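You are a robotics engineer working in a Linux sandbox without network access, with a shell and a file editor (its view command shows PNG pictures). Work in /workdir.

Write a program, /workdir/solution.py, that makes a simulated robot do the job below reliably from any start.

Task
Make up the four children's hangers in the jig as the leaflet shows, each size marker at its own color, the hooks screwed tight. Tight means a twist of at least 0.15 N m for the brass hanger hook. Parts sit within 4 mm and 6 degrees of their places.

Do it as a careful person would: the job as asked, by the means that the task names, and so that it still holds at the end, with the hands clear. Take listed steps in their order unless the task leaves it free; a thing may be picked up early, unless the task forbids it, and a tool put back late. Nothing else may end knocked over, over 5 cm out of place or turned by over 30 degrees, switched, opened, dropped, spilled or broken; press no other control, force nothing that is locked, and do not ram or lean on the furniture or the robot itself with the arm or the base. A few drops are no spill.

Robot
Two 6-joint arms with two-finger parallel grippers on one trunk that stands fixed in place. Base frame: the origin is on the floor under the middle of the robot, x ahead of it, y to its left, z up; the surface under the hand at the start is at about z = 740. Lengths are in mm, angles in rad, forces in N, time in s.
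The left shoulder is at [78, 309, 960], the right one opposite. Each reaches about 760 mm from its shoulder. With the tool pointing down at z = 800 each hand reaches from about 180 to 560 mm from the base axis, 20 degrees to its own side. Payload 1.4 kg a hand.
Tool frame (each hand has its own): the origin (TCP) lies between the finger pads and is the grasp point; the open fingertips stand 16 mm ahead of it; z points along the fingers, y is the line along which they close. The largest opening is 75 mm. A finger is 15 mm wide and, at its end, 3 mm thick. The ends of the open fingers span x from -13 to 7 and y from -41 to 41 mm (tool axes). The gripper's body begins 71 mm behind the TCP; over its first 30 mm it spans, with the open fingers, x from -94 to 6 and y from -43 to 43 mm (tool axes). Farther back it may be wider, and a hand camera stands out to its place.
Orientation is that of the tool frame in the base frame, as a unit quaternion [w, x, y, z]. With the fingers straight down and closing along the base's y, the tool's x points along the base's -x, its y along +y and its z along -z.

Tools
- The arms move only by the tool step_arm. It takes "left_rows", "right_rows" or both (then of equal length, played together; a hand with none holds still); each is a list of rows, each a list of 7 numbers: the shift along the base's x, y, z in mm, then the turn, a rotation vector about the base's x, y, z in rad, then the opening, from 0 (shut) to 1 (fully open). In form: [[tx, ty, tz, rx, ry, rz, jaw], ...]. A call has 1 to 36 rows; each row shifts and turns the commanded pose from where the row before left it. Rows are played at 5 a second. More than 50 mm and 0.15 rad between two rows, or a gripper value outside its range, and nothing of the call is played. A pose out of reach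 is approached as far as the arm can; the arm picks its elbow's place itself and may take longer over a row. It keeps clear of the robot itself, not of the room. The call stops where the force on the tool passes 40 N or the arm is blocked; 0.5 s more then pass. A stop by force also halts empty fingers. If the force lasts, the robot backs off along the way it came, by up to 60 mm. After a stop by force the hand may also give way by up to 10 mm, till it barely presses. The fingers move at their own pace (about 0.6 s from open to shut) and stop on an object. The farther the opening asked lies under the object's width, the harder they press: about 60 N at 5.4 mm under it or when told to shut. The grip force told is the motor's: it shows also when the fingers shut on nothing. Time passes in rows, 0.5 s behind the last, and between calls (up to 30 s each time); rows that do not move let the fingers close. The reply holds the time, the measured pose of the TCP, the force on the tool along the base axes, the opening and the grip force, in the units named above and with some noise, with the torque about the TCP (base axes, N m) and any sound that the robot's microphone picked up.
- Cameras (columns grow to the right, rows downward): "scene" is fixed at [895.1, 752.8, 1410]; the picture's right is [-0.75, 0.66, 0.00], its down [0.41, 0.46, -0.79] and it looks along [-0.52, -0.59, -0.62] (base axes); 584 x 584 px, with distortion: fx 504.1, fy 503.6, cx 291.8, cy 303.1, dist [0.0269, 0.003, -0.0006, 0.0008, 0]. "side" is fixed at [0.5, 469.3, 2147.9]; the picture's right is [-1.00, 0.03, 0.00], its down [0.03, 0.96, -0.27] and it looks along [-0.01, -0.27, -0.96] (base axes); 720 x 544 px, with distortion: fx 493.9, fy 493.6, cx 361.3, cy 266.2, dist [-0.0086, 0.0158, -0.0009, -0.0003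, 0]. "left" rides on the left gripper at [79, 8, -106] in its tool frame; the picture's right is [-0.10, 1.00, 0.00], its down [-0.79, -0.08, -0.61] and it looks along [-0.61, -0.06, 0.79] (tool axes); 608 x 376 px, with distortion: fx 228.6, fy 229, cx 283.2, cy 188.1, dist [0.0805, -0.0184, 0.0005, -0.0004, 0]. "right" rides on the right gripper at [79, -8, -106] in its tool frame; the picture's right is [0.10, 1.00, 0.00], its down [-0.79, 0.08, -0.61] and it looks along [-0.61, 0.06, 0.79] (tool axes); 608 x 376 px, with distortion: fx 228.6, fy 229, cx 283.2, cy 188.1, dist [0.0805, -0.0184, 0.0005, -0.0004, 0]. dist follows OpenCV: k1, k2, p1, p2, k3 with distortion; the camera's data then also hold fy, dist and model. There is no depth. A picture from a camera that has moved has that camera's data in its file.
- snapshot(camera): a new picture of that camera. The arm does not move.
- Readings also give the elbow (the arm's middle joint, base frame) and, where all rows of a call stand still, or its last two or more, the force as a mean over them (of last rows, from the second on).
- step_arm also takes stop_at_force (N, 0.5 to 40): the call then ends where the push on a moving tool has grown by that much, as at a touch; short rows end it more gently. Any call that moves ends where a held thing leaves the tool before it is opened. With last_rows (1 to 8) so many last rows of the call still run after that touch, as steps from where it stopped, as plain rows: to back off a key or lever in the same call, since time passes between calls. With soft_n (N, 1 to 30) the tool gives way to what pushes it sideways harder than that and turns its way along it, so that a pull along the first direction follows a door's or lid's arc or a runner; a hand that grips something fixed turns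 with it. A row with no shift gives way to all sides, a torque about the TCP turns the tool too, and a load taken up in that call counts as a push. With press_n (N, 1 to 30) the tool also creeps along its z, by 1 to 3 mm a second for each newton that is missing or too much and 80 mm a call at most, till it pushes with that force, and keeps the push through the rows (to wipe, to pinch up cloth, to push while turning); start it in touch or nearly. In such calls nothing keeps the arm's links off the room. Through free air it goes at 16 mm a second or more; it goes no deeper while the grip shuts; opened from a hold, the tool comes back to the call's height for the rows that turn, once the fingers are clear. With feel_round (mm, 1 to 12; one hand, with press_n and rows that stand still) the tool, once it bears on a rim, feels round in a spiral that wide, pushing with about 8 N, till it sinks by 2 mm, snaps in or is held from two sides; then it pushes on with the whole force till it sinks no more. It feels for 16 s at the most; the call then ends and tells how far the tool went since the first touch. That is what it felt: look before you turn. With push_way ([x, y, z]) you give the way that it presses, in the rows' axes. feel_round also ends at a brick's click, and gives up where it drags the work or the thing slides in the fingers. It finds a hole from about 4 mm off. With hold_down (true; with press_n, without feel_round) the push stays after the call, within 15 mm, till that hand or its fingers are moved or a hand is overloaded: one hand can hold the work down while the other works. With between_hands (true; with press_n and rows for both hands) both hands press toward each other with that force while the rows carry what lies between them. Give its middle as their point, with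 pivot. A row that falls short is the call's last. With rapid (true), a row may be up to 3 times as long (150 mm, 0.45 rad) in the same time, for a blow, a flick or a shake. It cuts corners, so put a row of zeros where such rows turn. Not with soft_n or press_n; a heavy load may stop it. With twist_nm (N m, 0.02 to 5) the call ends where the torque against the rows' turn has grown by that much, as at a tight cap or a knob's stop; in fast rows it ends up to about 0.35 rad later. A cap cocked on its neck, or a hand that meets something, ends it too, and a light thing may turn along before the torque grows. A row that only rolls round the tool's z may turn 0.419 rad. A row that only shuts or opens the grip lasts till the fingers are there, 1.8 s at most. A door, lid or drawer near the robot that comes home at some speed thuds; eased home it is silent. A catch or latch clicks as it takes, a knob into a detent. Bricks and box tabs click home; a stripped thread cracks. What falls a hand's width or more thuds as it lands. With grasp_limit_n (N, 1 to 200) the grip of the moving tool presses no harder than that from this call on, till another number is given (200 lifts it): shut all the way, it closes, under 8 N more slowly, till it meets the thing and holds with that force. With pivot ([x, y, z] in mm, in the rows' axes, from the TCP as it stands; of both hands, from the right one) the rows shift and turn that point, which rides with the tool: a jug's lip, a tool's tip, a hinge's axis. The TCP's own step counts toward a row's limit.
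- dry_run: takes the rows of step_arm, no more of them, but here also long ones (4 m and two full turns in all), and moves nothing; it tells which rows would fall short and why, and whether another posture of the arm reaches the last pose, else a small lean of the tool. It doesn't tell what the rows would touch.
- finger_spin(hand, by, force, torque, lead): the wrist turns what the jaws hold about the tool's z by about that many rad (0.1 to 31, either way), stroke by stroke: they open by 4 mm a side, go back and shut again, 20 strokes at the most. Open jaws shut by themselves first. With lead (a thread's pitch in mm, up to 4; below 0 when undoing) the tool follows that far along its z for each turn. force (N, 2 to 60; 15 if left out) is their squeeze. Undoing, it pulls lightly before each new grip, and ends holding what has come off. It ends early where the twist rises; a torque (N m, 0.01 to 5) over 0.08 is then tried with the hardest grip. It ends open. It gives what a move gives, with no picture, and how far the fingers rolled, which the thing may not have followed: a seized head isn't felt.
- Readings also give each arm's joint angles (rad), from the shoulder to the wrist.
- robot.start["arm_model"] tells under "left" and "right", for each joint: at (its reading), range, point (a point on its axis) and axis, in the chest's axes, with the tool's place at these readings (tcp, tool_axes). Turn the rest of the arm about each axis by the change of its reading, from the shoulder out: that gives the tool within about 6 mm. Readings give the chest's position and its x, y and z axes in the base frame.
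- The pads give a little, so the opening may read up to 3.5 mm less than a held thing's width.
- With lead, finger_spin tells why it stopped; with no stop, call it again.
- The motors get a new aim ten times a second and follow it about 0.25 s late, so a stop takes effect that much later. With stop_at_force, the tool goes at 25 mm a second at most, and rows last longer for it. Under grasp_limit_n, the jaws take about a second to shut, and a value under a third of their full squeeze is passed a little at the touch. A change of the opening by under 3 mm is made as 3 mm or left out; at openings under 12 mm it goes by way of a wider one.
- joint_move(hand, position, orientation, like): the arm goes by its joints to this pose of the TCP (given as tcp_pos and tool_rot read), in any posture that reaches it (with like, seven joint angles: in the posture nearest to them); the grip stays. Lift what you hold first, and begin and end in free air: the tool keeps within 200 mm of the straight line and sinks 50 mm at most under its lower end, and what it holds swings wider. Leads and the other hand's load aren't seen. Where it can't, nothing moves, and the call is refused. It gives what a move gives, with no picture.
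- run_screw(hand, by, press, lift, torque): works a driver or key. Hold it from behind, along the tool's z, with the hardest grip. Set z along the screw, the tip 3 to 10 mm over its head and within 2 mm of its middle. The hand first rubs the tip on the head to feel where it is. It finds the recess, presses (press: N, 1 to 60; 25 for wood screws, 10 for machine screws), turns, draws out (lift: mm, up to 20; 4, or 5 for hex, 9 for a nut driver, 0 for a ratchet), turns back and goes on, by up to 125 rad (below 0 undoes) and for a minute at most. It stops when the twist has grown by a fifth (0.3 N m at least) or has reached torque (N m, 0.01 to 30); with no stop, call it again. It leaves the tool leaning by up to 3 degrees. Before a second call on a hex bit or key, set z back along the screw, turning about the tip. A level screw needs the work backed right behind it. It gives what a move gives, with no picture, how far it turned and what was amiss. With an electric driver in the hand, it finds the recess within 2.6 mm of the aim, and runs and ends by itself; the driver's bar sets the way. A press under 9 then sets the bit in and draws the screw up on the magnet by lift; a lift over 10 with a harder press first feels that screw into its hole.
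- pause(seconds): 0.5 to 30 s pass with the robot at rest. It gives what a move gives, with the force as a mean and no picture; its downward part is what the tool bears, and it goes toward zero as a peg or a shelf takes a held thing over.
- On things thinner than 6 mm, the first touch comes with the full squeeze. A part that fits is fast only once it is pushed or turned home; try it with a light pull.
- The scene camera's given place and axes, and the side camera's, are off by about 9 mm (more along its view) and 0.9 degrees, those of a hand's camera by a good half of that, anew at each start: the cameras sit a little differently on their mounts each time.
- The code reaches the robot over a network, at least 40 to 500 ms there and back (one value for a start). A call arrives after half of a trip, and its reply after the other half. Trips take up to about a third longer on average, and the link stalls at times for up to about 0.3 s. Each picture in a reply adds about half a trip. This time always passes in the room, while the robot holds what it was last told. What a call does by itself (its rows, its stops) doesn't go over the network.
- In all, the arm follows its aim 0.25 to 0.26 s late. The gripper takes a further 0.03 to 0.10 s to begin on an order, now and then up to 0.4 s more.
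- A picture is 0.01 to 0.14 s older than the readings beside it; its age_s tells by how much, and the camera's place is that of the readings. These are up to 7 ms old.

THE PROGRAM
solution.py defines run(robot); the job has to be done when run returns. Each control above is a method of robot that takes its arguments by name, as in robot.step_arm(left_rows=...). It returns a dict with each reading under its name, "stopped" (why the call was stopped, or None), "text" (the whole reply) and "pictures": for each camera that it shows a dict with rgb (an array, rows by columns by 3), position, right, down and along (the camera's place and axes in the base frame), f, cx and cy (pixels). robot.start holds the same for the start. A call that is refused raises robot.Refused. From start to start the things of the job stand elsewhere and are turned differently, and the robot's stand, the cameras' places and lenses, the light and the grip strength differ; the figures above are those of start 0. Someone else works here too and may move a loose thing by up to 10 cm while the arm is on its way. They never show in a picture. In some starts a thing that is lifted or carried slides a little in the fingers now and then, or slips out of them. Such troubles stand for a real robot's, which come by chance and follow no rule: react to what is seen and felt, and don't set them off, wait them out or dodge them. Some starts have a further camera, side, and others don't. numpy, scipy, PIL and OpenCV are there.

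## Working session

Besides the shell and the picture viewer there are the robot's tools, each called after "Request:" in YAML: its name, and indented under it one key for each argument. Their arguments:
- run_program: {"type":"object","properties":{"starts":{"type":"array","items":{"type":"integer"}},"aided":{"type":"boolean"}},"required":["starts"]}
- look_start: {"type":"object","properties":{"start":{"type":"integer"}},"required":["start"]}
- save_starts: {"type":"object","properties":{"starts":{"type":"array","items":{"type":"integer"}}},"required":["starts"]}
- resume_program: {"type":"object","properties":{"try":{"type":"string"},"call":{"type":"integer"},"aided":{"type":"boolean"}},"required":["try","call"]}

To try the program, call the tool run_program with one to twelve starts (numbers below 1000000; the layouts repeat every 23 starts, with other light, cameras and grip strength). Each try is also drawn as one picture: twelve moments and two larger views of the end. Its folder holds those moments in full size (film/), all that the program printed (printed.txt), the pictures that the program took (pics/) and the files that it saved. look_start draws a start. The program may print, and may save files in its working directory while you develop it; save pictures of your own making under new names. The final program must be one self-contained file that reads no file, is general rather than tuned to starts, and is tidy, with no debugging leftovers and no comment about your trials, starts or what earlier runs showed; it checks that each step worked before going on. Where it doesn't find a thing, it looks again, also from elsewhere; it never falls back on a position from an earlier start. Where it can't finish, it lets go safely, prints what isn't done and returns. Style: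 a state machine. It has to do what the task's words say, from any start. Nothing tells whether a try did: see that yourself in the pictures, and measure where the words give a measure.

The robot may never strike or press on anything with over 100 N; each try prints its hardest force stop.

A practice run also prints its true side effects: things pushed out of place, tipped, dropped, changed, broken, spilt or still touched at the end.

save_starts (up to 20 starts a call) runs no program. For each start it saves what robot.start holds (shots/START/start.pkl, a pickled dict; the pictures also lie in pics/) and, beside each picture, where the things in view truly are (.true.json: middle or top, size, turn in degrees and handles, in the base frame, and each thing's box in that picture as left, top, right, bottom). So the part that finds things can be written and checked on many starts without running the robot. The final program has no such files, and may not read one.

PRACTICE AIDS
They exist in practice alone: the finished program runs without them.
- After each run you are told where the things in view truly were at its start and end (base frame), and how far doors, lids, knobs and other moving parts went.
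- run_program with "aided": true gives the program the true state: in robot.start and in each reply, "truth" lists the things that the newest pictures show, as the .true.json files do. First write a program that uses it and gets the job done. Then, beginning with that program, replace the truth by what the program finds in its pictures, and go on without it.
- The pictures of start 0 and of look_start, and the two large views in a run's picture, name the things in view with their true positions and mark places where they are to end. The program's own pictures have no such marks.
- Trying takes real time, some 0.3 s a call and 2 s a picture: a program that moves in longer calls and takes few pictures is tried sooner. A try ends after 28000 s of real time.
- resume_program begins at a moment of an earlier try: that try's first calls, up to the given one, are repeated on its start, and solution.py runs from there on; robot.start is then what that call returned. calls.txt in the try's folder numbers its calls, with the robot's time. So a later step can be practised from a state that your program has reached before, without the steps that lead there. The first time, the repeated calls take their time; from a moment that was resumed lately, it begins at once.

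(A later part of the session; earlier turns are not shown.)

```bash
cd /workdir && cat src/g_world.py src/h_parts.py
```

```text
# ======================================================================================
# What is known of the work place
# ======================================================================================

class Part:
    """A thing of the job. Its pose is kept against a fixture, so that it moves with what is learnt of that."""

    def __init__(self, kind, rig, anchor, frame, grade):
        self.kind, self.shape, self.rig = kind, SHAPES[kind], rig
        self.grade, self.slot, self.trials = grade, None, 0
        self.done = self.tight = False
        self.put(frame, anchor)

    def put(self, frame, anchor=None):
        self.anchor = anchor or self.anchor
        self.local = inverse(self.rig.pose_of(self.anchor)) @ frame

    @property
    def pose(self):
        return self.rig.pose_of(self.anchor) @ self.local

    @property
    def at(self):
        return apply(self.pose, self.shape.middle)

    @property
    def solid(self):
        return self.shape, self.pose


class World:
    def __init__(self):
        self.rig = Rig()
        self.arms, self.white = {}, {}
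        self.parts, self.patches = [], []
        self.keep_out = [(Shape([box(150, 900, -700, 900, 0, 125, None, 60)]), pose(EZ * TABLE))]
        self.edge, self.last_loss = None, None

    def fixture(self, name):
        return self.rig.pose_of(name)

    def add(self, kind, anchor, frame, grade=0.0):
        self.parts.append(Part(kind, self.rig, anchor, frame, grade))
        return self.parts[-1]

    def standing(self):
        """The parts that no hand holds."""
        held = [arm.held for arm in self.arms.values()]
        return [part for part in self.parts if part not in held]

    def loose(self, kind=None):
        return [part for part in self.standing() if part.slot is None and kind in (None, part.kind)]

    def stack(self, slot):
        """The parts of one hanger, from the body up."""
        return sorted([part for part in self.standing() if part.slot == slot], key=lambda part: part.at[2])

    def lose(self, part, near):
        self.parts.remove(part)
        self.last_loss = near

    def footprint(self, name, spacing=10.0):
        low, high = SHAPES[name].low, SHAPES[name].high
        return apply(self.fixture(name), Marks.rectangle(low[0], high[0], low[1], high[1], 0, "any", spacing).at)

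    def mark_bounds(self, views):
        """The table's near edge, and a bound on the right beyond which a wall may stand."""
        rims = np.vstack([self.footprint(name) for name in ("rack", "mat")])
        self.edge = table_edge(views, rims[:, 0].min())
        wall = min([-390, rims[:, 1].min() - 60] + [part.at[1] - 75 for part in self.parts])
        self.keep_out = [(Shape([box(150, 900, wall - 100, wall, 0, 600, None, 200)]), pose(EZ * TABLE))]

    def solids(self, but=()):
        solids = [(PEGS_ALONE if name == "mat" else SHAPES[name], self.fixture(name)) for name in self.rig.fixtures if name not in but]
        return solids + [part.solid for part in self.standing() if part not in but]

    def obstacles(self, arm, but=()):
        others = [solid for other in self.arms.values() if other is not arm and other not in but for solid in other.solids()]
        return self.keep_out + self.solids(but) + others

    def screens(self, rig, values):
        """The hanger bodies, which hide much of the fixtures; until they are found, they are taken to be in the rack."""
        bodies = [rig.pose_of(part.anchor, values) @ part.local for part in self.standing() if part.kind == "body"]
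        if not self.parts and "rack" in rig.fixtures:
            bodies = [rig.pose_of("rack", values) @ pose((0, y, PLATE)) for y in RACK_SLOTS]
        return [(SHAPES["body"], frame) for frame in bodies]

    def learn(self, view):
        self.rig.learn(view, list(self.rig.fixtures), self.screens)

    def ground(self, points, rim=0.0):
        """The height of the table, or of a fixture's plate, under points; plates count as wider by `rim`."""
        heights = np.full(np.shape(points)[:-1], TABLE)
        for name in self.rig.fixtures:
            over = (np.abs(apply(inverse(self.fixture(name)), points)[..., :2]) < SHAPES[name].high[:2] + rim).all(-1)
            heights = np.where(over, TABLE + (JIG_PLATE if name == "jig" else PLATE), heights)
        return heights

    def headroom(self, solids):
        """How high above the ground the lowest of these solids is."""
        points = np.vstack([apply(frame, shape.points) for shape, frame in solids])
        points = points[points[:, 2] < points[:, 2].min() + JIG_PLATE]
        return float((points[:, 2] - self.ground(points, 1.5)).min())

    def likeness(self, view, kind):
        """For each pixel, from 0 to 1, how much its colour is that of this kind of part."""
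        chroma = view.chroma - self.white[view.hand]
        shares, misses = [], []
        for ground in GROUND_HUES:
            way, rest = np.float32(HUES[kind]) - ground, chroma - ground
            shares.append(rest @ way / (way @ way))
            misses.append(np.abs(rest @ unit((way[1], -way[0]))))
        share = np.minimum(*shares)
        return np.float32(np.clip((share - 0.3) / 0.35, 0, 1) * np.clip((0.12 + 0.13 * share - np.minimum(*misses)) / 0.1, 0, 1))


# ======================================================================================
# Finding the fixtures
# ======================================================================================

def ground_map(view, image, z, xs, ys):
    """An image of the view laid out on a level at height z, and where the view shows that level."""
    points = np.stack(np.broadcast_arrays(xs[:, None], ys[None, :], float(z)), -1)
    pixels, shown = view.locate(points)
    return view.sample(image, pixels), shown


def table_hue(views):
    """The colour cast of a camera, read from the bare table."""
    hues = []
    for view in views:
        image = np.dstack([view.chroma, view.smooth.mean(2)])
        values, shown = ground_map(view, image, TABLE, np.arange(330, 640, 6), np.arange(-400, 750, 6))
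        values = values[shown]
        hues.append(values[values[:, 2] > np.median(values[:, 2]), :2])
    return np.median(np.vstack(hues), 0)


def table_edge(views, farthest):
    """The x at which the table begins: where the floor gives way to it, at the latest under the fixtures."""
    xs, ys = np.arange(140, farthest + 9, 3.0), np.arange(-150, 520, 10.0)
    rises, counts = 0.0, 0.5
    for view in views:
        bright, shown = ground_map(view, np.log(view.smooth.mean(2) + 8), TABLE, xs, ys)
        shown = shown[6:] & shown[:-6]
        rises, counts = rises + np.clip(bright[6:] - bright[:-6], -0.2, 0.8) * shown, counts + shown
    merit = (rises / counts).mean(1)
    return xs[3:-3][merit > 0.85 * merit.max()].max() if merit.max() > 0.2 else farthest


def scan_plate(view, name, count):
    """Likely places (merit, x, y, yaw) of a fixture's plate in a picture."""
    step, shape = 4.0, SHAPES[name]
    xs, ys = np.arange(80, 880, step), np.arange(-560, 860, step)
    colours, shown = ground_map(view, np.log(view.smooth + 8), TABLE + PLATE, xs, ys)
    green = cv2.blur(colours @ np.float32([-0.5, 1, -0.5]), (3, 3))
    dark = -cv2.blur(colours.mean(2), (3, 3))
    layers = np.stack([green / 0.12, dark / 0.6] if name != "jig" else [dark / 0.6, (dark - 5 * green) / 0.6])
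    rim = Marks.rectangle(shape.low[0], shape.high[0], shape.low[1], shape.high[1], 0, "any", 24)
    edge, found = 48, []
    size = len(xs) - 2 * edge, len(ys) - 2 * edge
    for yaw in np.arange(0, 180, 5) * DEG:
        merit = np.zeros(size, np.float32)
        for at, out in zip(rim.at, rim.out):
            probes = [np.round((turn(EZ * yaw) @ (at + out * k))[:2] / step).astype(int) + edge for k in (-10, 10)]
            inner, outer = (np.s_[..., i:i + size[0], j:j + size[1]] for i, j in probes)
            merit += np.clip((layers[inner] - layers[outer]).min(0), -0.3, 1) * (shown[inner] & shown[outer])
        i, j = np.unravel_index(merit.argmax(), size)
        found.append((merit[i, j] / len(rim), xs[i + edge], ys[j + edge], wrap(yaw, math.pi)))
    best = []
    for place in sorted(found, reverse=True):
        if all(math.dist(place[1:3], other[1:3]) > 40 or abs(wrap(place[3] - other[3], math.pi)) > 15 * DEG for other in best):
            best.append(place)
    return best[:count]


def find_fixture(world, name, views, within):
    """Try the likeliest places of a fixture on these views and keep the one that agrees best."""
    shape = PLAIN_JIG if name == "jig" else SHAPES[name]
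    places = [(place, view) for view in views for place in scan_plate(view, name, 3) if within[0] < place[2] < within[1]]
    best, tried = (0.0, None, None), []
    for (_, x, y, yaw), source in sorted(places, key=lambda pair: -pair[0][0]):
        if len(tried) >= 5 or best[0] > 0.6 or any(math.dist((x, y), t[:2]) < 25 and abs(wrap(yaw - t[2], math.pi)) < 8 * DEG for t in tried):
            continue
        tried.append((x, y, yaw))
        trial, copies = world.rig.copy(), [copy.copy(view) for view in sorted(views, key=lambda v: v is not source)]
        trial.place(name, shape, (x, y, yaw))
        for view in copies:
            trial.learn(view, list(trial.fixtures), world.screens)
        seen = [view.seen[name] for view in copies if name in view.seen]
        merit = sum(seen) / (len(seen) + 0.3)
        if merit > best[0]:
            best = merit, trial.values[trial.fixtures[name]], source
    if best[0] < 0.35:
        return False
    world.rig.place(name, shape, best[1])
    for view in sorted(views, key=lambda v: v is not best[2]):
        world.learn(view)
    return True


def read_patches(world, views):
    """Find the jig's strip, and which colour lies at each slot. Tells whether that is plain to see."""
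    spots = np.array([[[(k * (x + dx), k * -57, JIG_PLATE) for dx in range(-20, 21, 8)] for x in SLOTS] for k in (1, -1)])
    votes = np.zeros((2, 4, 4))
    for view in views:
        pixels, shown = view.locate(apply(world.fixture("jig"), spots.reshape(8, -1, 3)))
        for k, colour in enumerate(COLOURS):
            votes[..., k] += (view.sample(world.likeness(view, colour), pixels) * shown).mean(1).reshape(2, 4)
    readings = [(votes[side, range(4), order], side, order) for side in (0, 1) for order in itertools.permutations(range(4))]
    support, side, order = max(readings, key=lambda reading: reading[0].sum())
    if support.min() < 0.5:
        return False
    world.patches = [COLOURS[k] for k in order]
    world.rig.place("jig", SHAPES["jig"], world.rig.values[world.rig.fixtures["jig"]] + (0, 0, side * math.pi))
    return True


# ======================================================================================
# Finding and measuring parts
# ======================================================================================

PLAUSIBLE, SURE = 0.42, 0.62
BLUR = 0.25  # so many pixels all edges may seem to lie too far out or in
ANY_POSE = np.array([5, 5, 5, 12 * DEG, 12 * DEG, 12 * DEG])
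SAME_LEVEL = np.array([5, 5, 0.3, 0.5 * DEG, 0.5 * DEG, 6 * DEG])


def fit(shape, frame, views, spread, screens=(), spans=(3, 2.5, 2, 2), axes=np.eye(3)):
    """Lay a shape on the edges in the views; spread is how far it may shift and turn along these axes.

    Gives its pose and the share of its edges that agree, which is None where too little of it shows."""
    total, spread, judged = np.zeros(7), np.r_[spread, BLUR], []
    for span in spans:
        centre = apply(frame, shape.middle)
        basis, sureness, pull, judged = twists_at(centre, axes), np.diag(spread ** -2.0), -total / spread ** 2, []
        for view in views:
            marks = view.visible(shape, frame, screens)
            if len(marks) >= 8:
                errors, slopes, weights = view.match(marks, span)
                errors, slopes = errors + total[6], np.c_[twist_slopes(marks, slopes) @ basis, np.ones(len(marks))]
                sureness += slopes.T * weights @ slopes / 0.7 ** 2
                pull -= slopes.T * weights @ errors / 0.7 ** 2
                judged.append((errors, weights))
        step = np.linalg.solve(sureness, pull)
        total += step
        frame = shifted(turned_about(frame, centre, turn(axes @ step[3:6])), axes @ step[:3])
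    return frame, agreement(*np.hstack(judged)) if judged else None


class Hunt:
    """A search by colour and edges for one kind of part in some views."""

    def __init__(self, world, kind, views, but=()):
        self.world, self.kind, self.shape, self.screens = world, kind, SHAPES[kind], world.solids(but)
        self.maps = {view: world.likeness(view, kind) for view in views}
        self.open = {view: ~view.blind for view in views}
        self.random = np.random.default_rng(0)
        self.rule_out(STRIP, world.fixture("jig"))
        for part in world.standing():
            if part not in but and math.dist(HUES[part.kind], HUES[kind]) < 0.45:
                self.rule_out(*part.solid)

    def rule_out(self, shape, frame):
        for view, free in self.open.items():
            free &= ~view.cover(shape, inverse(view.camera) @ frame, 1)

    def nearest_views(self, point):
        """Up to four views that show the point from near by, and from different sides where there is a choice."""
        around = point + 12 * np.vstack([np.eye(3), -np.eye(3)])
        rest, chosen = [view for view in self.maps if view.locate(around)[1].mean() > 0.6], []
        while rest and len(chosen) < 4:
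            chosen.append(min(rest, key=lambda v: norm(v.eye - point) + sum(max(0, 90 - norm(v.eye - c.eye)) for c in chosen)))
            rest.remove(chosen[-1])
        return chosen

    def merit(self, views, positions, rotations, blur):
        """For each trial pose, how much of the shape falls on its colour."""
        points = positions[:, None] + (self.shape.core - self.shape.middle) @ rotations.transpose(0, 2, 1)
        hits, count = 0.0, 0.0
        for view in views:
            pixels, shown = view.locate(points)
            image = np.dstack([cv2.GaussianBlur(self.maps[view] * self.open[view], (0, 0), blur), np.float32(self.open[view])])
            values = view.sample(image, pixels) * shown[..., None]
            hits, count = hits + values[..., 0].sum(1), count + values[..., 1].sum(1)
        return hits / np.maximum(count, 0.7 * len(self.shape.core) * len(views))

    def climb(self, views, positions, rotations):
        """The best pose to be reached from these trials, and its merit."""
        shift, swing = 4.0, 10 * DEG
        for blur in (2.0, 1.6, 1.2, 0.9, 0.7):
            best = np.argsort(-self.merit(views, positions, rotations, blur))[:12]
            picks = np.r_[best, self.random.choice(best, 350)]
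            steps = self.random.normal(size=(len(picks), 6)) * (np.arange(len(picks)) >= len(best))[:, None]
            positions = positions[picks] + steps[:, :3] * shift
            rotations = Rotation.from_rotvec(steps[:, 3:] * swing).as_matrix() @ rotations[picks]
            shift, swing = 0.6 * shift, 0.65 * swing
        merit = self.merit(views, positions, rotations, 0.5)
        return pose(positions[merit.argmax()], rotations[merit.argmax()]) @ pose(-self.shape.middle), merit.max()

    def trials(self, view, pixels, tilt, count=1500):
        """Poses with about this tilt in which the part might rest and show at these pixels."""
        random = self.random
        angles = np.c_[random.uniform(0, 2 * math.pi, count), random.normal(tilt, 6 * DEG, count), random.normal(0, 8 * DEG, count)]
        rotations = Rotation.from_euler("ZXZ", angles).as_matrix()
        core = (self.shape.core - self.shape.middle) @ rotations.transpose(0, 2, 1)
        raised = np.where(random.random(count) < 0.85, random.uniform(1, 12, count), random.uniform(12, 70, count))
        spot = core[np.arange(count), random.integers(core.shape[1], size=count)] * (0.5 if self.kind in DISCS else 1.0)
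        heights = TABLE + raised + spot[:, 2] - core[..., 2].min(1)
        return view.on_level(pixels[random.integers(len(pixels), size=count)], heights) - spot, rotations

    def blobs(self):
        """Patches of the colour over the table that nothing known explains, the likeliest first."""
        found, usual = [], LOOKS_AS_LARGE_AS[self.kind]
        for view, likeness in self.maps.items():
            count, labels, stats, centres = cv2.connectedComponentsWithStats(np.uint8((likeness > 0.4) & self.open[view]))
            for label, place in zip(range(1, count), view.on_level(centres, TABLE + 12)[1:]):
                sight = place - view.eye
                area = stats[label, cv2.CC_STAT_AREA] * (sight @ view.camera[:3, 2]) ** 3 / norm(sight) / view.focal.prod()
                if 200 < place[0] < 850 and -480 < place[1] < 800 and norm(sight) < 560 and 0.2 * usual < area < 6 * usual:
                    rank = abs(math.log(area / usual)) + norm(sight) / 200 - likeness[labels == label].mean()
                    found.append((rank, view, place, np.argwhere(labels == label)[:, ::-1]))
        return [blob[1:] for blob in sorted(found, key=lambda blob: blob[0])]

    def judge(self, views, frame, spans=(3, 2.5, 2, 2)):
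        """A grade from 0 to 1 for how well edges and colours bear a pose out, and the fitted pose."""
        frame, agreed = fit(self.shape, frame, views, ANY_POSE, self.screens, spans)
        merit = self.merit(views, apply(frame, self.shape.middle)[None], frame[None, :3, :3], 0.5)[0]
        possible = -5 < lowest([(self.shape, frame)]) - TABLE < 110
        return possible * (agreed or 0.0) * min(1.0, 0.2 + merit / 0.7), frame

    def measure(self, frame):
        """The best grade and pose near this one; a disc is tried at other tilts too."""
        centre = apply(frame, self.shape.middle)
        views = self.nearest_views(centre)
        if not views:
            return 0.0, frame
        results = [self.judge(views, frame)]
        if self.kind in DISCS and (results[0][0] < 0.8 or tilt_of(frame) > 5 * DEG):
            tilts = (22,) if self.kind == "ring" else (30, 60, 90)
            axes = [np.eye(3)] + [turn(level(k * math.pi / 3) * t * DEG) for t in tilts for k in range(3 if t == 90 else 6)]
            rough = [self.judge(views[:3], pose(centre, rotation), (3, 2)) for rotation in axes]
            results += [self.judge(views, start) for _, start in [rough[0]] + sorted(rough[1:], key=lambda r: -r[0])[:2]]
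        return max(results, key=lambda result: result[0] + 0.03 * abs(result[1][2, 2]) * (self.kind in DISCS))

    def find(self, wanted):
        """Grades and poses of up to so many parts that are not yet known."""
        found, failed = [], []
        for view, place, pixels in self.blobs():
            while sum(grade > SURE for grade, _ in found) < wanted and len(failed) < 6 + 3 * wanted:
                pixels = pixels[self.open[view][pixels[:, 1], pixels[:, 0]]]
                if len(pixels) < 14 or sum(norm(place - other) < 25 for other in failed) > 1:
                    break
                views = [view] + [other for other in self.nearest_views(place) if other is not view][:3]
                tilts = (0,) if self.kind in DISCS else (0, math.pi / 2, -math.pi / 2)
                climbs = [self.climb(views, *self.trials(view, pixels, tilt)) for tilt in tilts]
                enough = max(0.25, 0.75 * max(merit for _, merit in climbs))
                grade, frame = max([(0.0, None)] + [self.measure(frame) for frame, merit in climbs if merit > enough], key=lambda r: r[0])
                if grade < PLAUSIBLE:
                    failed.append(place)
                    break
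                found.append((grade, frame))
                self.rule_out(self.shape, frame)
        return sorted(found, key=lambda result: -result[0])[:wanted]


def at_rest(world, kind, frame):
    """A pose with what is known of how things rest: a disc that is nearly flat on the ground is flat on it."""
    if kind not in DISCS:
        return frame
    if frame[2, 2] < 0:
        frame = frame @ pose(rotation=turn(EX * math.pi))
    height = world.ground(frame[:3, 3]) + SHAPES[kind].high[2]
    if tilt_of(frame) < 9 * DEG and abs(frame[2, 3] - height) < 3.5:
        return pose((*frame[:2, 3], height))
    return frame


def take_stock(world, views, kinds=tuple(COUNTS), near=None):
    """Measure the loose parts in these views (near a point) anew, drop those that are gone, and seek missing ones of these kinds."""
    for kind, total in COUNTS.items():
        for part in world.loose(kind):
            showing = [view for view in views if view.shows_well(*part.solid)]
            if showing and (near is None or norm(part.at - near) < 90):
                part.grade, frame = Hunt(world, kind, showing, [part]).measure(part.pose)
                trace("  stock", kind, round(part.grade, 2), part.at, apply(frame, part.shape.middle) - part.at, round(tilt_of(frame) / DEG))
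                if part.grade < PLAUSIBLE:
                    world.lose(part, part.at)
                else:
                    part.put(at_rest(world, kind, frame))
        own = [part for part in world.parts if part.kind == kind]
        missing = total - sum(part.grade > SURE or kind not in kinds for part in own)
        for grade, frame in Hunt(world, kind, views).find(missing) if missing > 0 and views else []:
            own.append(world.add(kind, "rack" if kind == "body" else "mat", at_rest(world, kind, frame), grade))
            trace("  found", kind, round(grade, 2), own[-1].at, round(tilt_of(own[-1].pose) / DEG))
        for part in sorted(own, key=lambda part: -part.grade)[total:]:
            world.parts.remove(part)
```

```bash
cd /workdir && cat src/i_grips.py src/j_skills.py
```

```text
# ======================================================================================
# Ways to take hold of a part, and places to bring it to
# ======================================================================================

SQUEEZE = {"body": 50.0, "hook": 55.0, "ring": 45.0, **dict.fromkeys(COLOURS, 35.0)}
HOOK_ON_ITS_SIDE = np.array([EZ, EX, EY]).T


class Grip:
    """The tool's pose in a part's frame, the opening to come with, and the width that the fingers will meet.

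    A firm grip keeps the part as it was taken; one that is not firm is made with the fingertips on the ground."""

    def __init__(self, local, opening, width, cost, firm=True):
        self.local, self.hold = local, inverse(local)
        self.opening, self.width, self.cost, self.firm = opening, width, cost, firm


def pad_at(point, axes, depth):
    """The tool's pose with this point between its pads, so far behind the fingertips."""
    return pose(point - axes @ (-0.5, 0, FINGERTIP - depth), axes)


def way_in(tool):
    """The direction, as upright as can be, along which open fingers pass what is between them."""
    return unit(EZ - tool[2, 1] * tool[:3, 1])


def face_grips():
    """A body by its faces, below the stud."""
    for flip, pitch, aside in itertools.product((0, math.pi), (0, 8, 16, 24, 32, 38), (0, 12)):
        local = pad_at(level(flip) * -aside + EZ * (BODY_TOP - 7), tool_axes(flip, pitch * DEG), 6)
        yield Grip(local, 28.0, BODY_WIDTH, pitch / 8 + aside / 6)


def shoulder_grips():
    """A body that lies flat, across one shoulder."""
    for face, side, flip, pitch in itertools.product((1, -1), (1, -1), (0, math.pi), (0, 15, 30)):
        along = unit((side, 0, -0.36))
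        axes = np.array([along, np.cross(EY * face, along), EY * face]).T @ tool_axes(flip, pitch * DEG)
        yield Grip(pad_at(np.array([side * 52, 0, 34.0]), axes, 3.5), 42.0, 25.0, pitch / 10)


def rim_grips(shape):
    """A disc from above, across its rim, with the fingertips near the lower face."""
    radius, half = shape.high[0], shape.high[2]
    for yaw, pitch, raised in itertools.product(np.arange(0, 360, 15) * DEG, (0, 10, 20, 28, 35), (0, 2)):
        local = pad_at(EZ * (min(0.0, 6.0 - half) + raised), tool_axes(yaw, pitch * DEG), 3.3 + 0.02 * pitch)
        for spare in (16, 9):
            yield Grip(local, 2 * radius + spare, 2 * radius, pitch / 10 + raised + (16 - spare) / 5)


def barrel_grips(shape):
    """A disc that lies on its rim; the more the tool leans along its axis, the better it can be stood up."""
    for face, yaw, pitch in itertools.product((0, math.pi), np.arange(0, 360, 15) * DEG, (54, 62, -54, -62, 76, -76, 90)):
        local = pad_at(np.zeros(3), turn(EX * face) @ tool_axes(yaw, pitch * DEG), 5)
        yield Grip(local, 2 * shape.high[0] + 12, 2 * shape.high[0], (abs(pitch) - 54) / 5)


def loop_grips(pitches=(8, 15, 22, 30)):
    """A hook from its far end, with the top of the loop flat between the pads."""
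    for flip, pitch in itertools.product((0, math.pi), pitches):
        yield Grip(pad_at(loop_point(math.pi / 2), tool_axes(flip, pitch * DEG), 14), 26.0, WIRE, pitch / 6)


def nut_grips():
    """A hook that lies flat, by its nut."""
    for face, flip, pitch, lean in itertools.product((0, math.pi), (0, math.pi), range(-20, 41, 10), (0, -9, 9, -17, 17)):
        axes = turn(EZ * face) @ HOOK_ON_ITS_SIDE @ turn(EX * lean * DEG) @ tool_axes(flip, pitch * DEG)
        for depth, spare in itertools.product((5.5, 4, 2.7), (13, 8)):
            cost = abs(pitch) / 14 + abs(lean) / 8 + (5.5 - depth) / 2 + (13 - spare) / 5
            yield Grip(pad_at(EZ * NUT_HEIGHT / 2, axes, depth), 2 * NUT_RADIUS + spare, 2 * NUT_RADIUS, cost)


def wire_grips(frame, ground):
    """A hook that lies flat, by the wire of its loop."""
    for angle, flip, pitch in itertools.product(np.arange(-10, 220, 15) * DEG, (0, math.pi), (0, 15, 28, 36, 42)):
        point, ahead = apply(frame, [loop_point(angle), loop_point(angle + 0.1)])
        tool = pad_at(point, tool_axes(heading(ahead - point) + flip, pitch * DEG), 1)
        tool[2, 3] += ground(point) + 0.5 - lowest(hand_solids("left", tool, 0)[:2])
        if point[2] - ground(point) < 12:
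            yield Grip(inverse(frame) @ tool, 19.0, WIRE, 8 + pitch / 14 + abs(angle - 3) / 2, firm=False)


def upright(part):
    return tilt_of(part.pose) < (6 if part.kind in DISCS else 20) * DEG


def mounting_grips(kind):
    return list(face_grips() if kind == "body" else loop_grips() if kind == "hook" else rim_grips(SHAPES[kind]))


def offering_grips(kind):
    """Grips that leave a mounting grip free for the other hand."""
    return list(shoulder_grips() if kind == "body" else nut_grips() if kind == "hook" else [])


def carrying_grips(world, part):
    if part.kind in DISCS:
        return list(rim_grips(part.shape) if tilt_of(part.pose) < 50 * DEG else barrel_grips(part.shape))
    if part.kind == "hook":
        return list(loop_grips((0, 8, 15, 22, 30, 36))) + list(nut_grips()) + list(wire_grips(part.pose, world.ground))
    return offering_grips(part.kind)


def strain(arm, tool):
    """A cost for a pose that is awkward for the arm; infinite where it is out of reach."""
    joints = backward(arm.hand, tool)
    if joint_room(joints) < arm.margin or arm.room(tool) < arm.margin:
        return np.inf
    return 0.35 * abs(joints[5]) + 0.1 / (arm.room(tool) + 0.02)


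def cheapest(options, extra):
    """Of (cost, option) pairs, the option whose cost plus extra(option) is the least; None if all are infinite."""
    best = np.inf, None
    for cost, option in sorted(options, key=lambda pair: pair[0]):
        if cost >= best[0]:
            break
        best = min(best, (cost + extra(option), option), key=lambda pair: pair[0])
    return best[1]


def crowding(arm, tool, opening, obstacles, width=None, heights=(0, 12, HOVER)):
    """A cost for how little room the hand has when it comes in to this pose."""
    poses = [shifted(tool, way_in(tool) * height) for height in heights]
    fingers = [] if width is None else hand_solids(arm.hand, tool, (opening + width) / 2)[:2]
    if arm.room(poses[-1]) < arm.margin or arm.world.headroom(hand_solids(arm.hand, tool, opening) + fingers) < 0.3:
        return np.inf
    free = gap(fingers, obstacles, 5.0) + 1
    for at in poses:
        free = gap(hand_solids(arm.hand, at, opening), obstacles, free) if free > 0.5 else free
    return 0.12 * (6.0 - free) ** 2 if free > 0.5 else np.inf


def best_grip(arm, part, grips, usable=lambda grip: True):
    """The cheapest grip that the arm can reach with room round the fingers, or None. After a miss, others get a turn."""
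    obstacles, frame = arm.world.keep_out + arm.world.solids([part]), part.pose
    whims = np.random.default_rng(part.trials).random(len(grips)) * min(part.trials, 3)

    def extra(grip):
        cost = crowding(arm, frame @ grip.local, grip.opening, obstacles, grip.width)
        return cost if cost < np.inf and usable(grip) else np.inf

    downward = [(grip, whim) for grip, whim in zip(grips, whims) if frame[2, :3] @ grip.local[:3, 2] < -0.6]
    return cheapest([(grip.cost + whim + strain(arm, frame @ grip.local), grip) for grip, whim in downward], extra)


def slot_poses(world, slot):
    return [world.fixture("jig") @ flat_pose(SLOTS[slot], 0, JIG_PLATE, side * math.pi / 2) for side in (1, -1)]


def mounting_pose(arm, kind, hold, slot):
    """The tool's pose with a body seated in its slot, or another part just touching the stud; None if there is none."""
    world = arm.world
    if kind == "body":
        frames = slot_poses(world, slot)
    else:
        frames = [world.stack(slot)[0].pose @ flat_pose(0, 0, STUD_TOP - SHAPES[kind].low[2], yaw) for yaw in np.arange(0, 360, 15) * DEG]
    obstacles = world.solids(world.stack(slot))

    def extra(tool):
        if kind == "hook":
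            poses = [turned_about(tool, apply(tool, hold[:3, 3]), turn(-EZ * angle * DEG)) for angle in (0, 45, 90, 135)]
            return max(strain(arm, at) + crowding(arm, at, 30.0, obstacles, heights=(0, 15)) for at in poses)
        return crowding(arm, tool, 2 * SHAPES[kind].high[1] + 12, obstacles, heights=(0, 50) if kind == "body" else (-28, 0, 30))

    tools = [frame @ inverse(hold) for frame in frames]
    return cheapest([(strain(arm, tool), tool) for tool in tools], extra)


def free_spots(world, part):
    """Level places that both arms reach and where the part has room, the best first."""
    spots = np.array([(x, y, TABLE) for x in np.arange(world.edge + 45, 520, 12) for y in np.arange(-200, 200, 12)])
    radius = min(part.shape.radius, 45) + 6
    ground = world.ground(spots[:, None] + radius * np.array([level(k * math.pi / 6) for k in range(12)]))
    spots[:, 2] = ground.max(1)
    things = np.vstack([apply(frame, shape.points) for shape, frame in world.solids([part])])
    room = cKDTree(things[things[:, 2] > world.ground(things, 1.0) + 1, :2]).query(spots[:, :2])[0] - radius
    reach = np.max([np.linalg.norm((spots - arm_base(hand))[:, :2], axis=1) for hand in HANDS], 0)
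    costs = np.maximum(reach - 400, 0) / 25 + np.maximum(45 - room, 0) / 10 + np.maximum(world.edge + 90 - spots[:, 0], 0) / 25
    chosen = []
    for k in np.argsort(costs):
        if np.ptp(ground[k]) == 0 and spots[k, 2] < TABLE + JIG_PLATE and room[k] > 3 and len(chosen) < 10:
            chosen += [spots[k]] if all(norm(spots[k] - other) > 30 for other in chosen) else []
    return chosen


def resting_axes(part, hold):
    """Costs and tool axes for putting a part down: upright, nearly so that it tips upright, or as it lay."""
    axis = tool_axes(0) @ hold[:3, 2]
    righting = turn_vector(turn_between(-axis if part.kind in DISCS and axis[2] < 0 else axis, EZ))
    shortfalls = () if part.kind == "body" else (0, 10, 18, 26) if part.kind in DISCS and norm(righting) > 36 * DEG else (0,)
    options = [(short / 4, turn(righting - unit(righting) * short * DEG) @ tool_axes(0)) for short in shortfalls]
    return options + [(20.0, part.pose[:3, :3] @ hold[:3, :3].T)]


def resting_pose(arm, part, hold, opening, spots):
    """The tool's pose for putting a part down at one of these spots, or None."""
    obstacles, options = arm.world.keep_out + arm.world.solids([part]), []
    for (rank, spot), (cost, axes), yaw in itertools.product(enumerate(spots), resting_axes(part, hold), np.arange(0, 360, 20) * DEG):
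        frame = pose(rotation=turn(EZ * yaw) @ axes @ hold[:3, :3])
        centre = apply(frame, part.shape.middle)
        frame[:3, 3] = spot - (centre[0], centre[1], lowest([(part.shape, frame)]) - 0.5)
        if tilt_of(frame) > 60 * DEG and tilt_of(frame) < 120 * DEG:
            cost += 3 * abs(frame[:3, 0 if part.kind == "body" else 2] @ level(heading(spot - arm_base("right")) + math.pi / 2))
        tool = frame @ inverse(hold)
        options.append((cost + 0.5 * rank + strain(arm, tool), tool))

    def extra(tool):
        if gap([(part.shape, tool @ hold)], obstacles, 4.0) < (0 if part.kind == "body" else 4):
            return np.inf
        return crowding(arm, shifted(tool, EZ), opening, obstacles)

    return cheapest(options, extra)


def meeting(giver, taker, kind, hold, slot):
    """Where the giver holds a part out, and the grip with which the taker then takes it; None if they cannot."""
    world, random, best = giver.world, np.random.default_rng(0), (-np.inf, None)
    own = hand_solids(giver.hand, inverse(hold), 45.0)
    grips = [grip for grip in mounting_grips(kind) if grip.cost < 2.1 and gap(own, hand_solids(taker.hand, grip.local, grip.opening)) > 8]
    grips = [grip for grip in grips if mounting_pose(taker, kind, grip.hold, slot) is not None]
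    for _ in range(2500 * bool(grips)):
        tool = pose(random.uniform((world.edge + 70, -70, 830), (460, 70, 960)), tool_axes(*random.uniform((-1.3, -0.8, -0.8), (2.8, 1.2, 0.8))))
        grip = grips[random.integers(len(grips))]
        other = tool @ hold @ grip.local
        rooms = [joint_room(backward(arm.hand, at)) for arm, at in ((giver, tool), (taker, other), (taker, other @ pose(-EZ * HOVER)))]
        merit = min(0.45, *rooms) - tool[2, 3] / 700 - 0.25 * max(tool[2, 2], other[2, 2])
        if min(rooms) > 0.2 and merit > best[0]:
            solids = hand_solids(giver.hand, tool, 45.0) + hand_solids(taker.hand, other, grip.opening) + [(SHAPES[kind], tool @ hold)]
            if min(world.headroom(solids), gap(solids, world.solids(), 25.0)) >= 25:
                best = merit, (tool, grip)
    return best[1]


# ======================================================================================
# Looking closely, picking up, passing on and putting down
# ======================================================================================

AS_TAKEN = np.array([1.5, 0.3, 0.5, 0.7 * DEG, 1.5 * DEG, 0.7 * DEG])
SLID = np.array([5, 0.5, 5, 3 * DEG, 12 * DEG, 3 * DEG])
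WIDE_SPANS = (10, 7, 4, 3, 2, 2)


def look_round(arm, point, distance=210.0, sides=(-40, 40)):
    """Aligned views of a point from several sides."""
    views = []
    arm.make_way(point)
    for side in sorted(sides, key=lambda s: abs(wrap(arm.bearing(point) + s * DEG - heading(-arm.tool[:3, 0])))):
        tool = arm.vantage(point, distance, arm.bearing(point) + side * DEG, 8 * DEG)
        if tool is not None and arm.route(tool) is not None:
            arm.travel(tool)
            views.append(arm.observe())
    return views


def look_again(arm, part):
    """Measure a part once more from where the hand is; it has to be about where it was."""
    view = arm.observe()
    spread = SAME_LEVEL / (6 if part.kind == "body" else 1)
    frame, agreed = fit(*part.solid, [view], spread, arm.world.solids([part]), (5, 3, 2, 2))
    trace("  again", part.kind, agreed, apply(frame, part.shape.middle) - part.at, view.seen)
    if (agreed or 0) < 0.35:
        raise Setback("the %s is not where it was" % part.kind)
    part.put(shifted(part.pose, apply(frame, part.shape.middle) - part.at) if part.kind in DISCS else frame)


def look_at_load(arm, spread=AS_TAKEN):
    """Measure how the held part sits in the fingers, allowing for its having slid. Gives the view."""
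    view = arm.observe()
    view.mask_gripper(2, load=False)
    shape, frame, axes = arm.held.shape, view.tool @ arm.hold, view.tool[:3, :3]
    fits = [fit(shape, frame, [view], spread, (), (4, 3, 2, 2), axes), fit(shape, frame, [view], SLID, (), WIDE_SPANS, axes)]
    if (fits[0][1] or 0) < 0.5:
        fits += [fit(shape, turned_about(frame, view.tool[:3, 3], turn(axes[:, 1] * angle * DEG)), [view], SLID, (), WIDE_SPANS, axes)
                 for angle in (-12, 12, -25, 25)]
    trace("  load", arm.held.kind, arm.opening, [(round(q or 0, 2), show_in(view.tool, frame, f)) for f, q in fits[:2]], len(fits))
    frame, agreed = max(fits, key=lambda result: (result[1] or 0) + 0.12 * (result is fits[0]))
    if (agreed or 0) < 0.3:
        raise Setback("the %s does not sit in the fingers as it should" % arm.held.kind)
    arm.hold = inverse(view.tool) @ frame
    view.load = shape, arm.hold
    view.mask_gripper(3)
    return view


def descend(arm, tool, height):
    """Come in to a pose; the last piece begins from a corrected place."""
    above = shifted(tool, way_in(tool) * height)
    arm.line(above)
    arm.settle(above, 0.7)
    if arm.push(-way_in(tool) * height, 4.0, rest=1) or apart(arm.tool, tool)[0] > 5.5:
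        raise Setback("something is in the way of the fingers")
    arm.settle(tool, 0.8, 2)


def grasp(arm, part, grip, frame):
    """Shut the fingers on a part that has this pose, and make sure that they hold it."""
    missed = inverse(arm.tool) @ frame @ grip.local
    arm.shut(SQUEEZE[part.kind])
    trace("  grasp", part.kind, missed[:3, 3], arm.opening, arm.force)
    if not max(1.8, grip.width - 3.5) < arm.opening < grip.width + 2.5:
        raise Setback("the fingers missed the %s" % part.kind)
    arm.take(part, shifted(grip.hold, missed[:3, 3] * (1, 0, 1)))


def pick(arm, part, grip):
    tool = part.pose @ grip.local
    trace("pick", arm.hand, part.kind, part.at, round(tilt_of(part.pose) / DEG), round(grip.cost, 1), tool[:3, 2], grip.opening)
    arm.make_way(part.at)
    arm.jaws(grip.opening)
    arm.travel(shifted(tool, way_in(tool) * HOVER))
    look_again(arm, part)
    descend(arm, part.pose @ grip.local, 18.0)
    if not grip.firm:
        arm.push(-EZ * 2.5)
    grasp(arm, part, grip, part.pose)
    arm.push(way_in(tool) * (HOVER if grip.firm else 2 * HOVER), 10.0, rest=1)
    if grip.firm:
        look_at_load(arm)


def let_go(arm, anchor, slot=None, spare=14.0):
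    part, frame, arm.held = arm.held, arm.tool @ arm.hold, None
    part.put(frame, anchor)
    part.slot = slot
    arm.jaws(arm.opening + spare)


def back_off(arm, height=HOVER):
    """Lift the hand straight out, as far as the arm can."""
    way = way_in(arm.aim)
    heights = [up for up in np.linspace(0, height, 9) if arm.room(shifted(arm.aim, way * up)) > 0.02]
    arm.line(shifted(arm.aim, way * max(heights, default=0)), 12.0, rest=1)


def set_down(arm, firm=True):
    """Put the held part on a free spot, upright if that can be done."""
    world, part = arm.world, arm.held
    tool = resting_pose(arm, part, arm.hold, arm.opening + 14, free_spots(world, part))
    if tool is None:
        raise Setback("there is no place to put the %s down" % part.kind)
    trace("set down", part.kind, tool[:3, 3], tool[:3, 2], round(tilt_of(tool @ arm.hold) / DEG))
    frame = tool @ arm.hold
    arm.make_way(tool[:3, 3])
    arm.travel(shifted(tool, way_in(tool) * (HOVER if firm else 2 * HOVER)))
    if firm:
        look_at_load(arm)
        tool = shifted(tool, EZ * (lowest([(part.shape, frame)]) - lowest([(part.shape, tool @ arm.hold)])))
    descend(arm, tool if firm else shifted(tool, EZ * 2), 8.0)
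    let_go(arm, "mat")
    part.put(at_rest(world, part.kind, part.pose))
    back_off(arm)


def other_hand_error(view, arm):
    """The small shift from where the arm's fingers are believed to be to where this view shows them."""
    fingers = Group([(FINGERS[side], pose(EY * side * arm.opening / 2)) for side in (-1, 1)])
    frame, agreed = fit(fingers, arm.tool, [view], np.array([4, 4, 4] + [0.5 * DEG] * 3), [], (8, 5, 3, 2, 2))
    trace("  other hand", agreed, frame[:3, 3] - arm.tool[:3, 3])
    return (frame[:3, 3] - arm.tool[:3, 3]) * ((agreed or 0) > 0.4)


def hand_over(giver, taker, tool, grip):
    """Pass the held part from hand to hand, and measure from the side how the taker has it."""
    part = giver.held
    trace("hand over", tool[:3, 3], tool[:3, 2], (tool @ giver.hold @ grip.local)[:3, 2])
    giver.make_way(tool[:3, 3])
    giver.travel(tool)
    taker.jaws(grip.opening)
    before = giver.tool @ giver.hold @ grip.local @ pose(-EZ * 28)
    taker.travel(before)
    taker.settle(before, 1.0)
    view = look_at_load(giver)
    frame = shifted(giver.tool @ giver.hold, -other_hand_error(view, taker))
    taker.line(frame @ grip.local, 6.0)
    taker.settle(frame @ grip.local, 1.0, 2)
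    grasp(taker, part, grip, frame)
    giver.held = None
    giver.jaws(giver.opening + 22)
    giver.line(giver.aim @ pose(-EZ * 35), 10.0)
    giver.jaws(WIDEST)
    view = giver.observe()
    fingers = shifted(taker.tool, other_hand_error(view, taker))
    frame, agreed = fit(part.shape, fingers @ taker.hold, [view], SLID / 2, hand_solids(taker.hand, fingers, taker.opening), WIDE_SPANS[1:], fingers[:3, :3])
    trace("  from the side", agreed, show_in(fingers, fingers @ taker.hold, frame))
    if (agreed or 0) > 0.4:
        taker.hold = inverse(fingers) @ frame
    giver.park()


def rake(arm, part):
    """Draw a hook that lies beyond reach nearer, with the shut fingers in its loop. Tells whether there was a way."""
    world, base, options = arm.world, arm_base(arm.hand) * (1, 1, 0), []
    centre = apply(part.pose, EZ * LOOP_CENTRE) * (1, 1, 0)
    obstacles, floor = world.keep_out + world.solids([part]), float(world.ground(centre))
    gap_way = unit(part.pose[:3, :3] @ (0.5, 0, -0.87))
    for swing, length in itertools.product(range(-60, 61, 15), (30, 50, 75, 100, 130)):
        way = level(arm.bearing(centre) + math.pi + swing * DEG)
        track = centre + np.outer(np.linspace(0, length + 8, 12), way)
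        gain = norm(centre - base) - norm(track[-1] - base)
        if (world.ground(track, 10) <= floor).all() and gain > 15:
            for pitch, roll in itertools.product((25, 35, 43, 50, 56), (0, 90, -90)):
                tool = pad_at(centre + way * 7, tool_axes(arm.bearing(centre), pitch * DEG) @ turn(EZ * roll * DEG), 0)
                tool[2, 3] += floor + 0.5 - lowest(hand_solids(arm.hand, tool, 0)[:2])
                options.append((pitch / 10 - gain / 20 + 4 * max(0, way @ gap_way - 0.5) + strain(arm, tool), (tool, way * length)))
    best = cheapest(options, lambda o: max(crowding(arm, shifted(o[0], o[1] * share), 0.0, obstacles, heights=(0,)) for share in (0, 0.5, 1)))
    if best is None:
        return False
    tool, stroke = best
    trace("rake", tool[:3, 3], tool[:3, 2], stroke)
    arm.shut(20)
    arm.travel(shifted(tool, EZ * 30))
    arm.settle(shifted(tool, EZ * 30), 1.0)
    before = part.at
    look_again(arm, part)
    tool = shifted(tool, (part.at - before) * (1, 1, 0))
    arm.line(shifted(tool, EZ * 8))
    arm.settle(shifted(tool, EZ * 8), 0.8)
    arm.line(shifted(tool, -EZ * 2.5), 4.0, rest=1)
    arm.line(shifted(tool, stroke - EZ * 2.5), 6.0, rest=1)
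    arm.line(shifted(tool, stroke * (1 - 6 / norm(stroke)) + EZ * HOVER), 10.0)
    part.put(shifted(part.pose, stroke))
    return True
```

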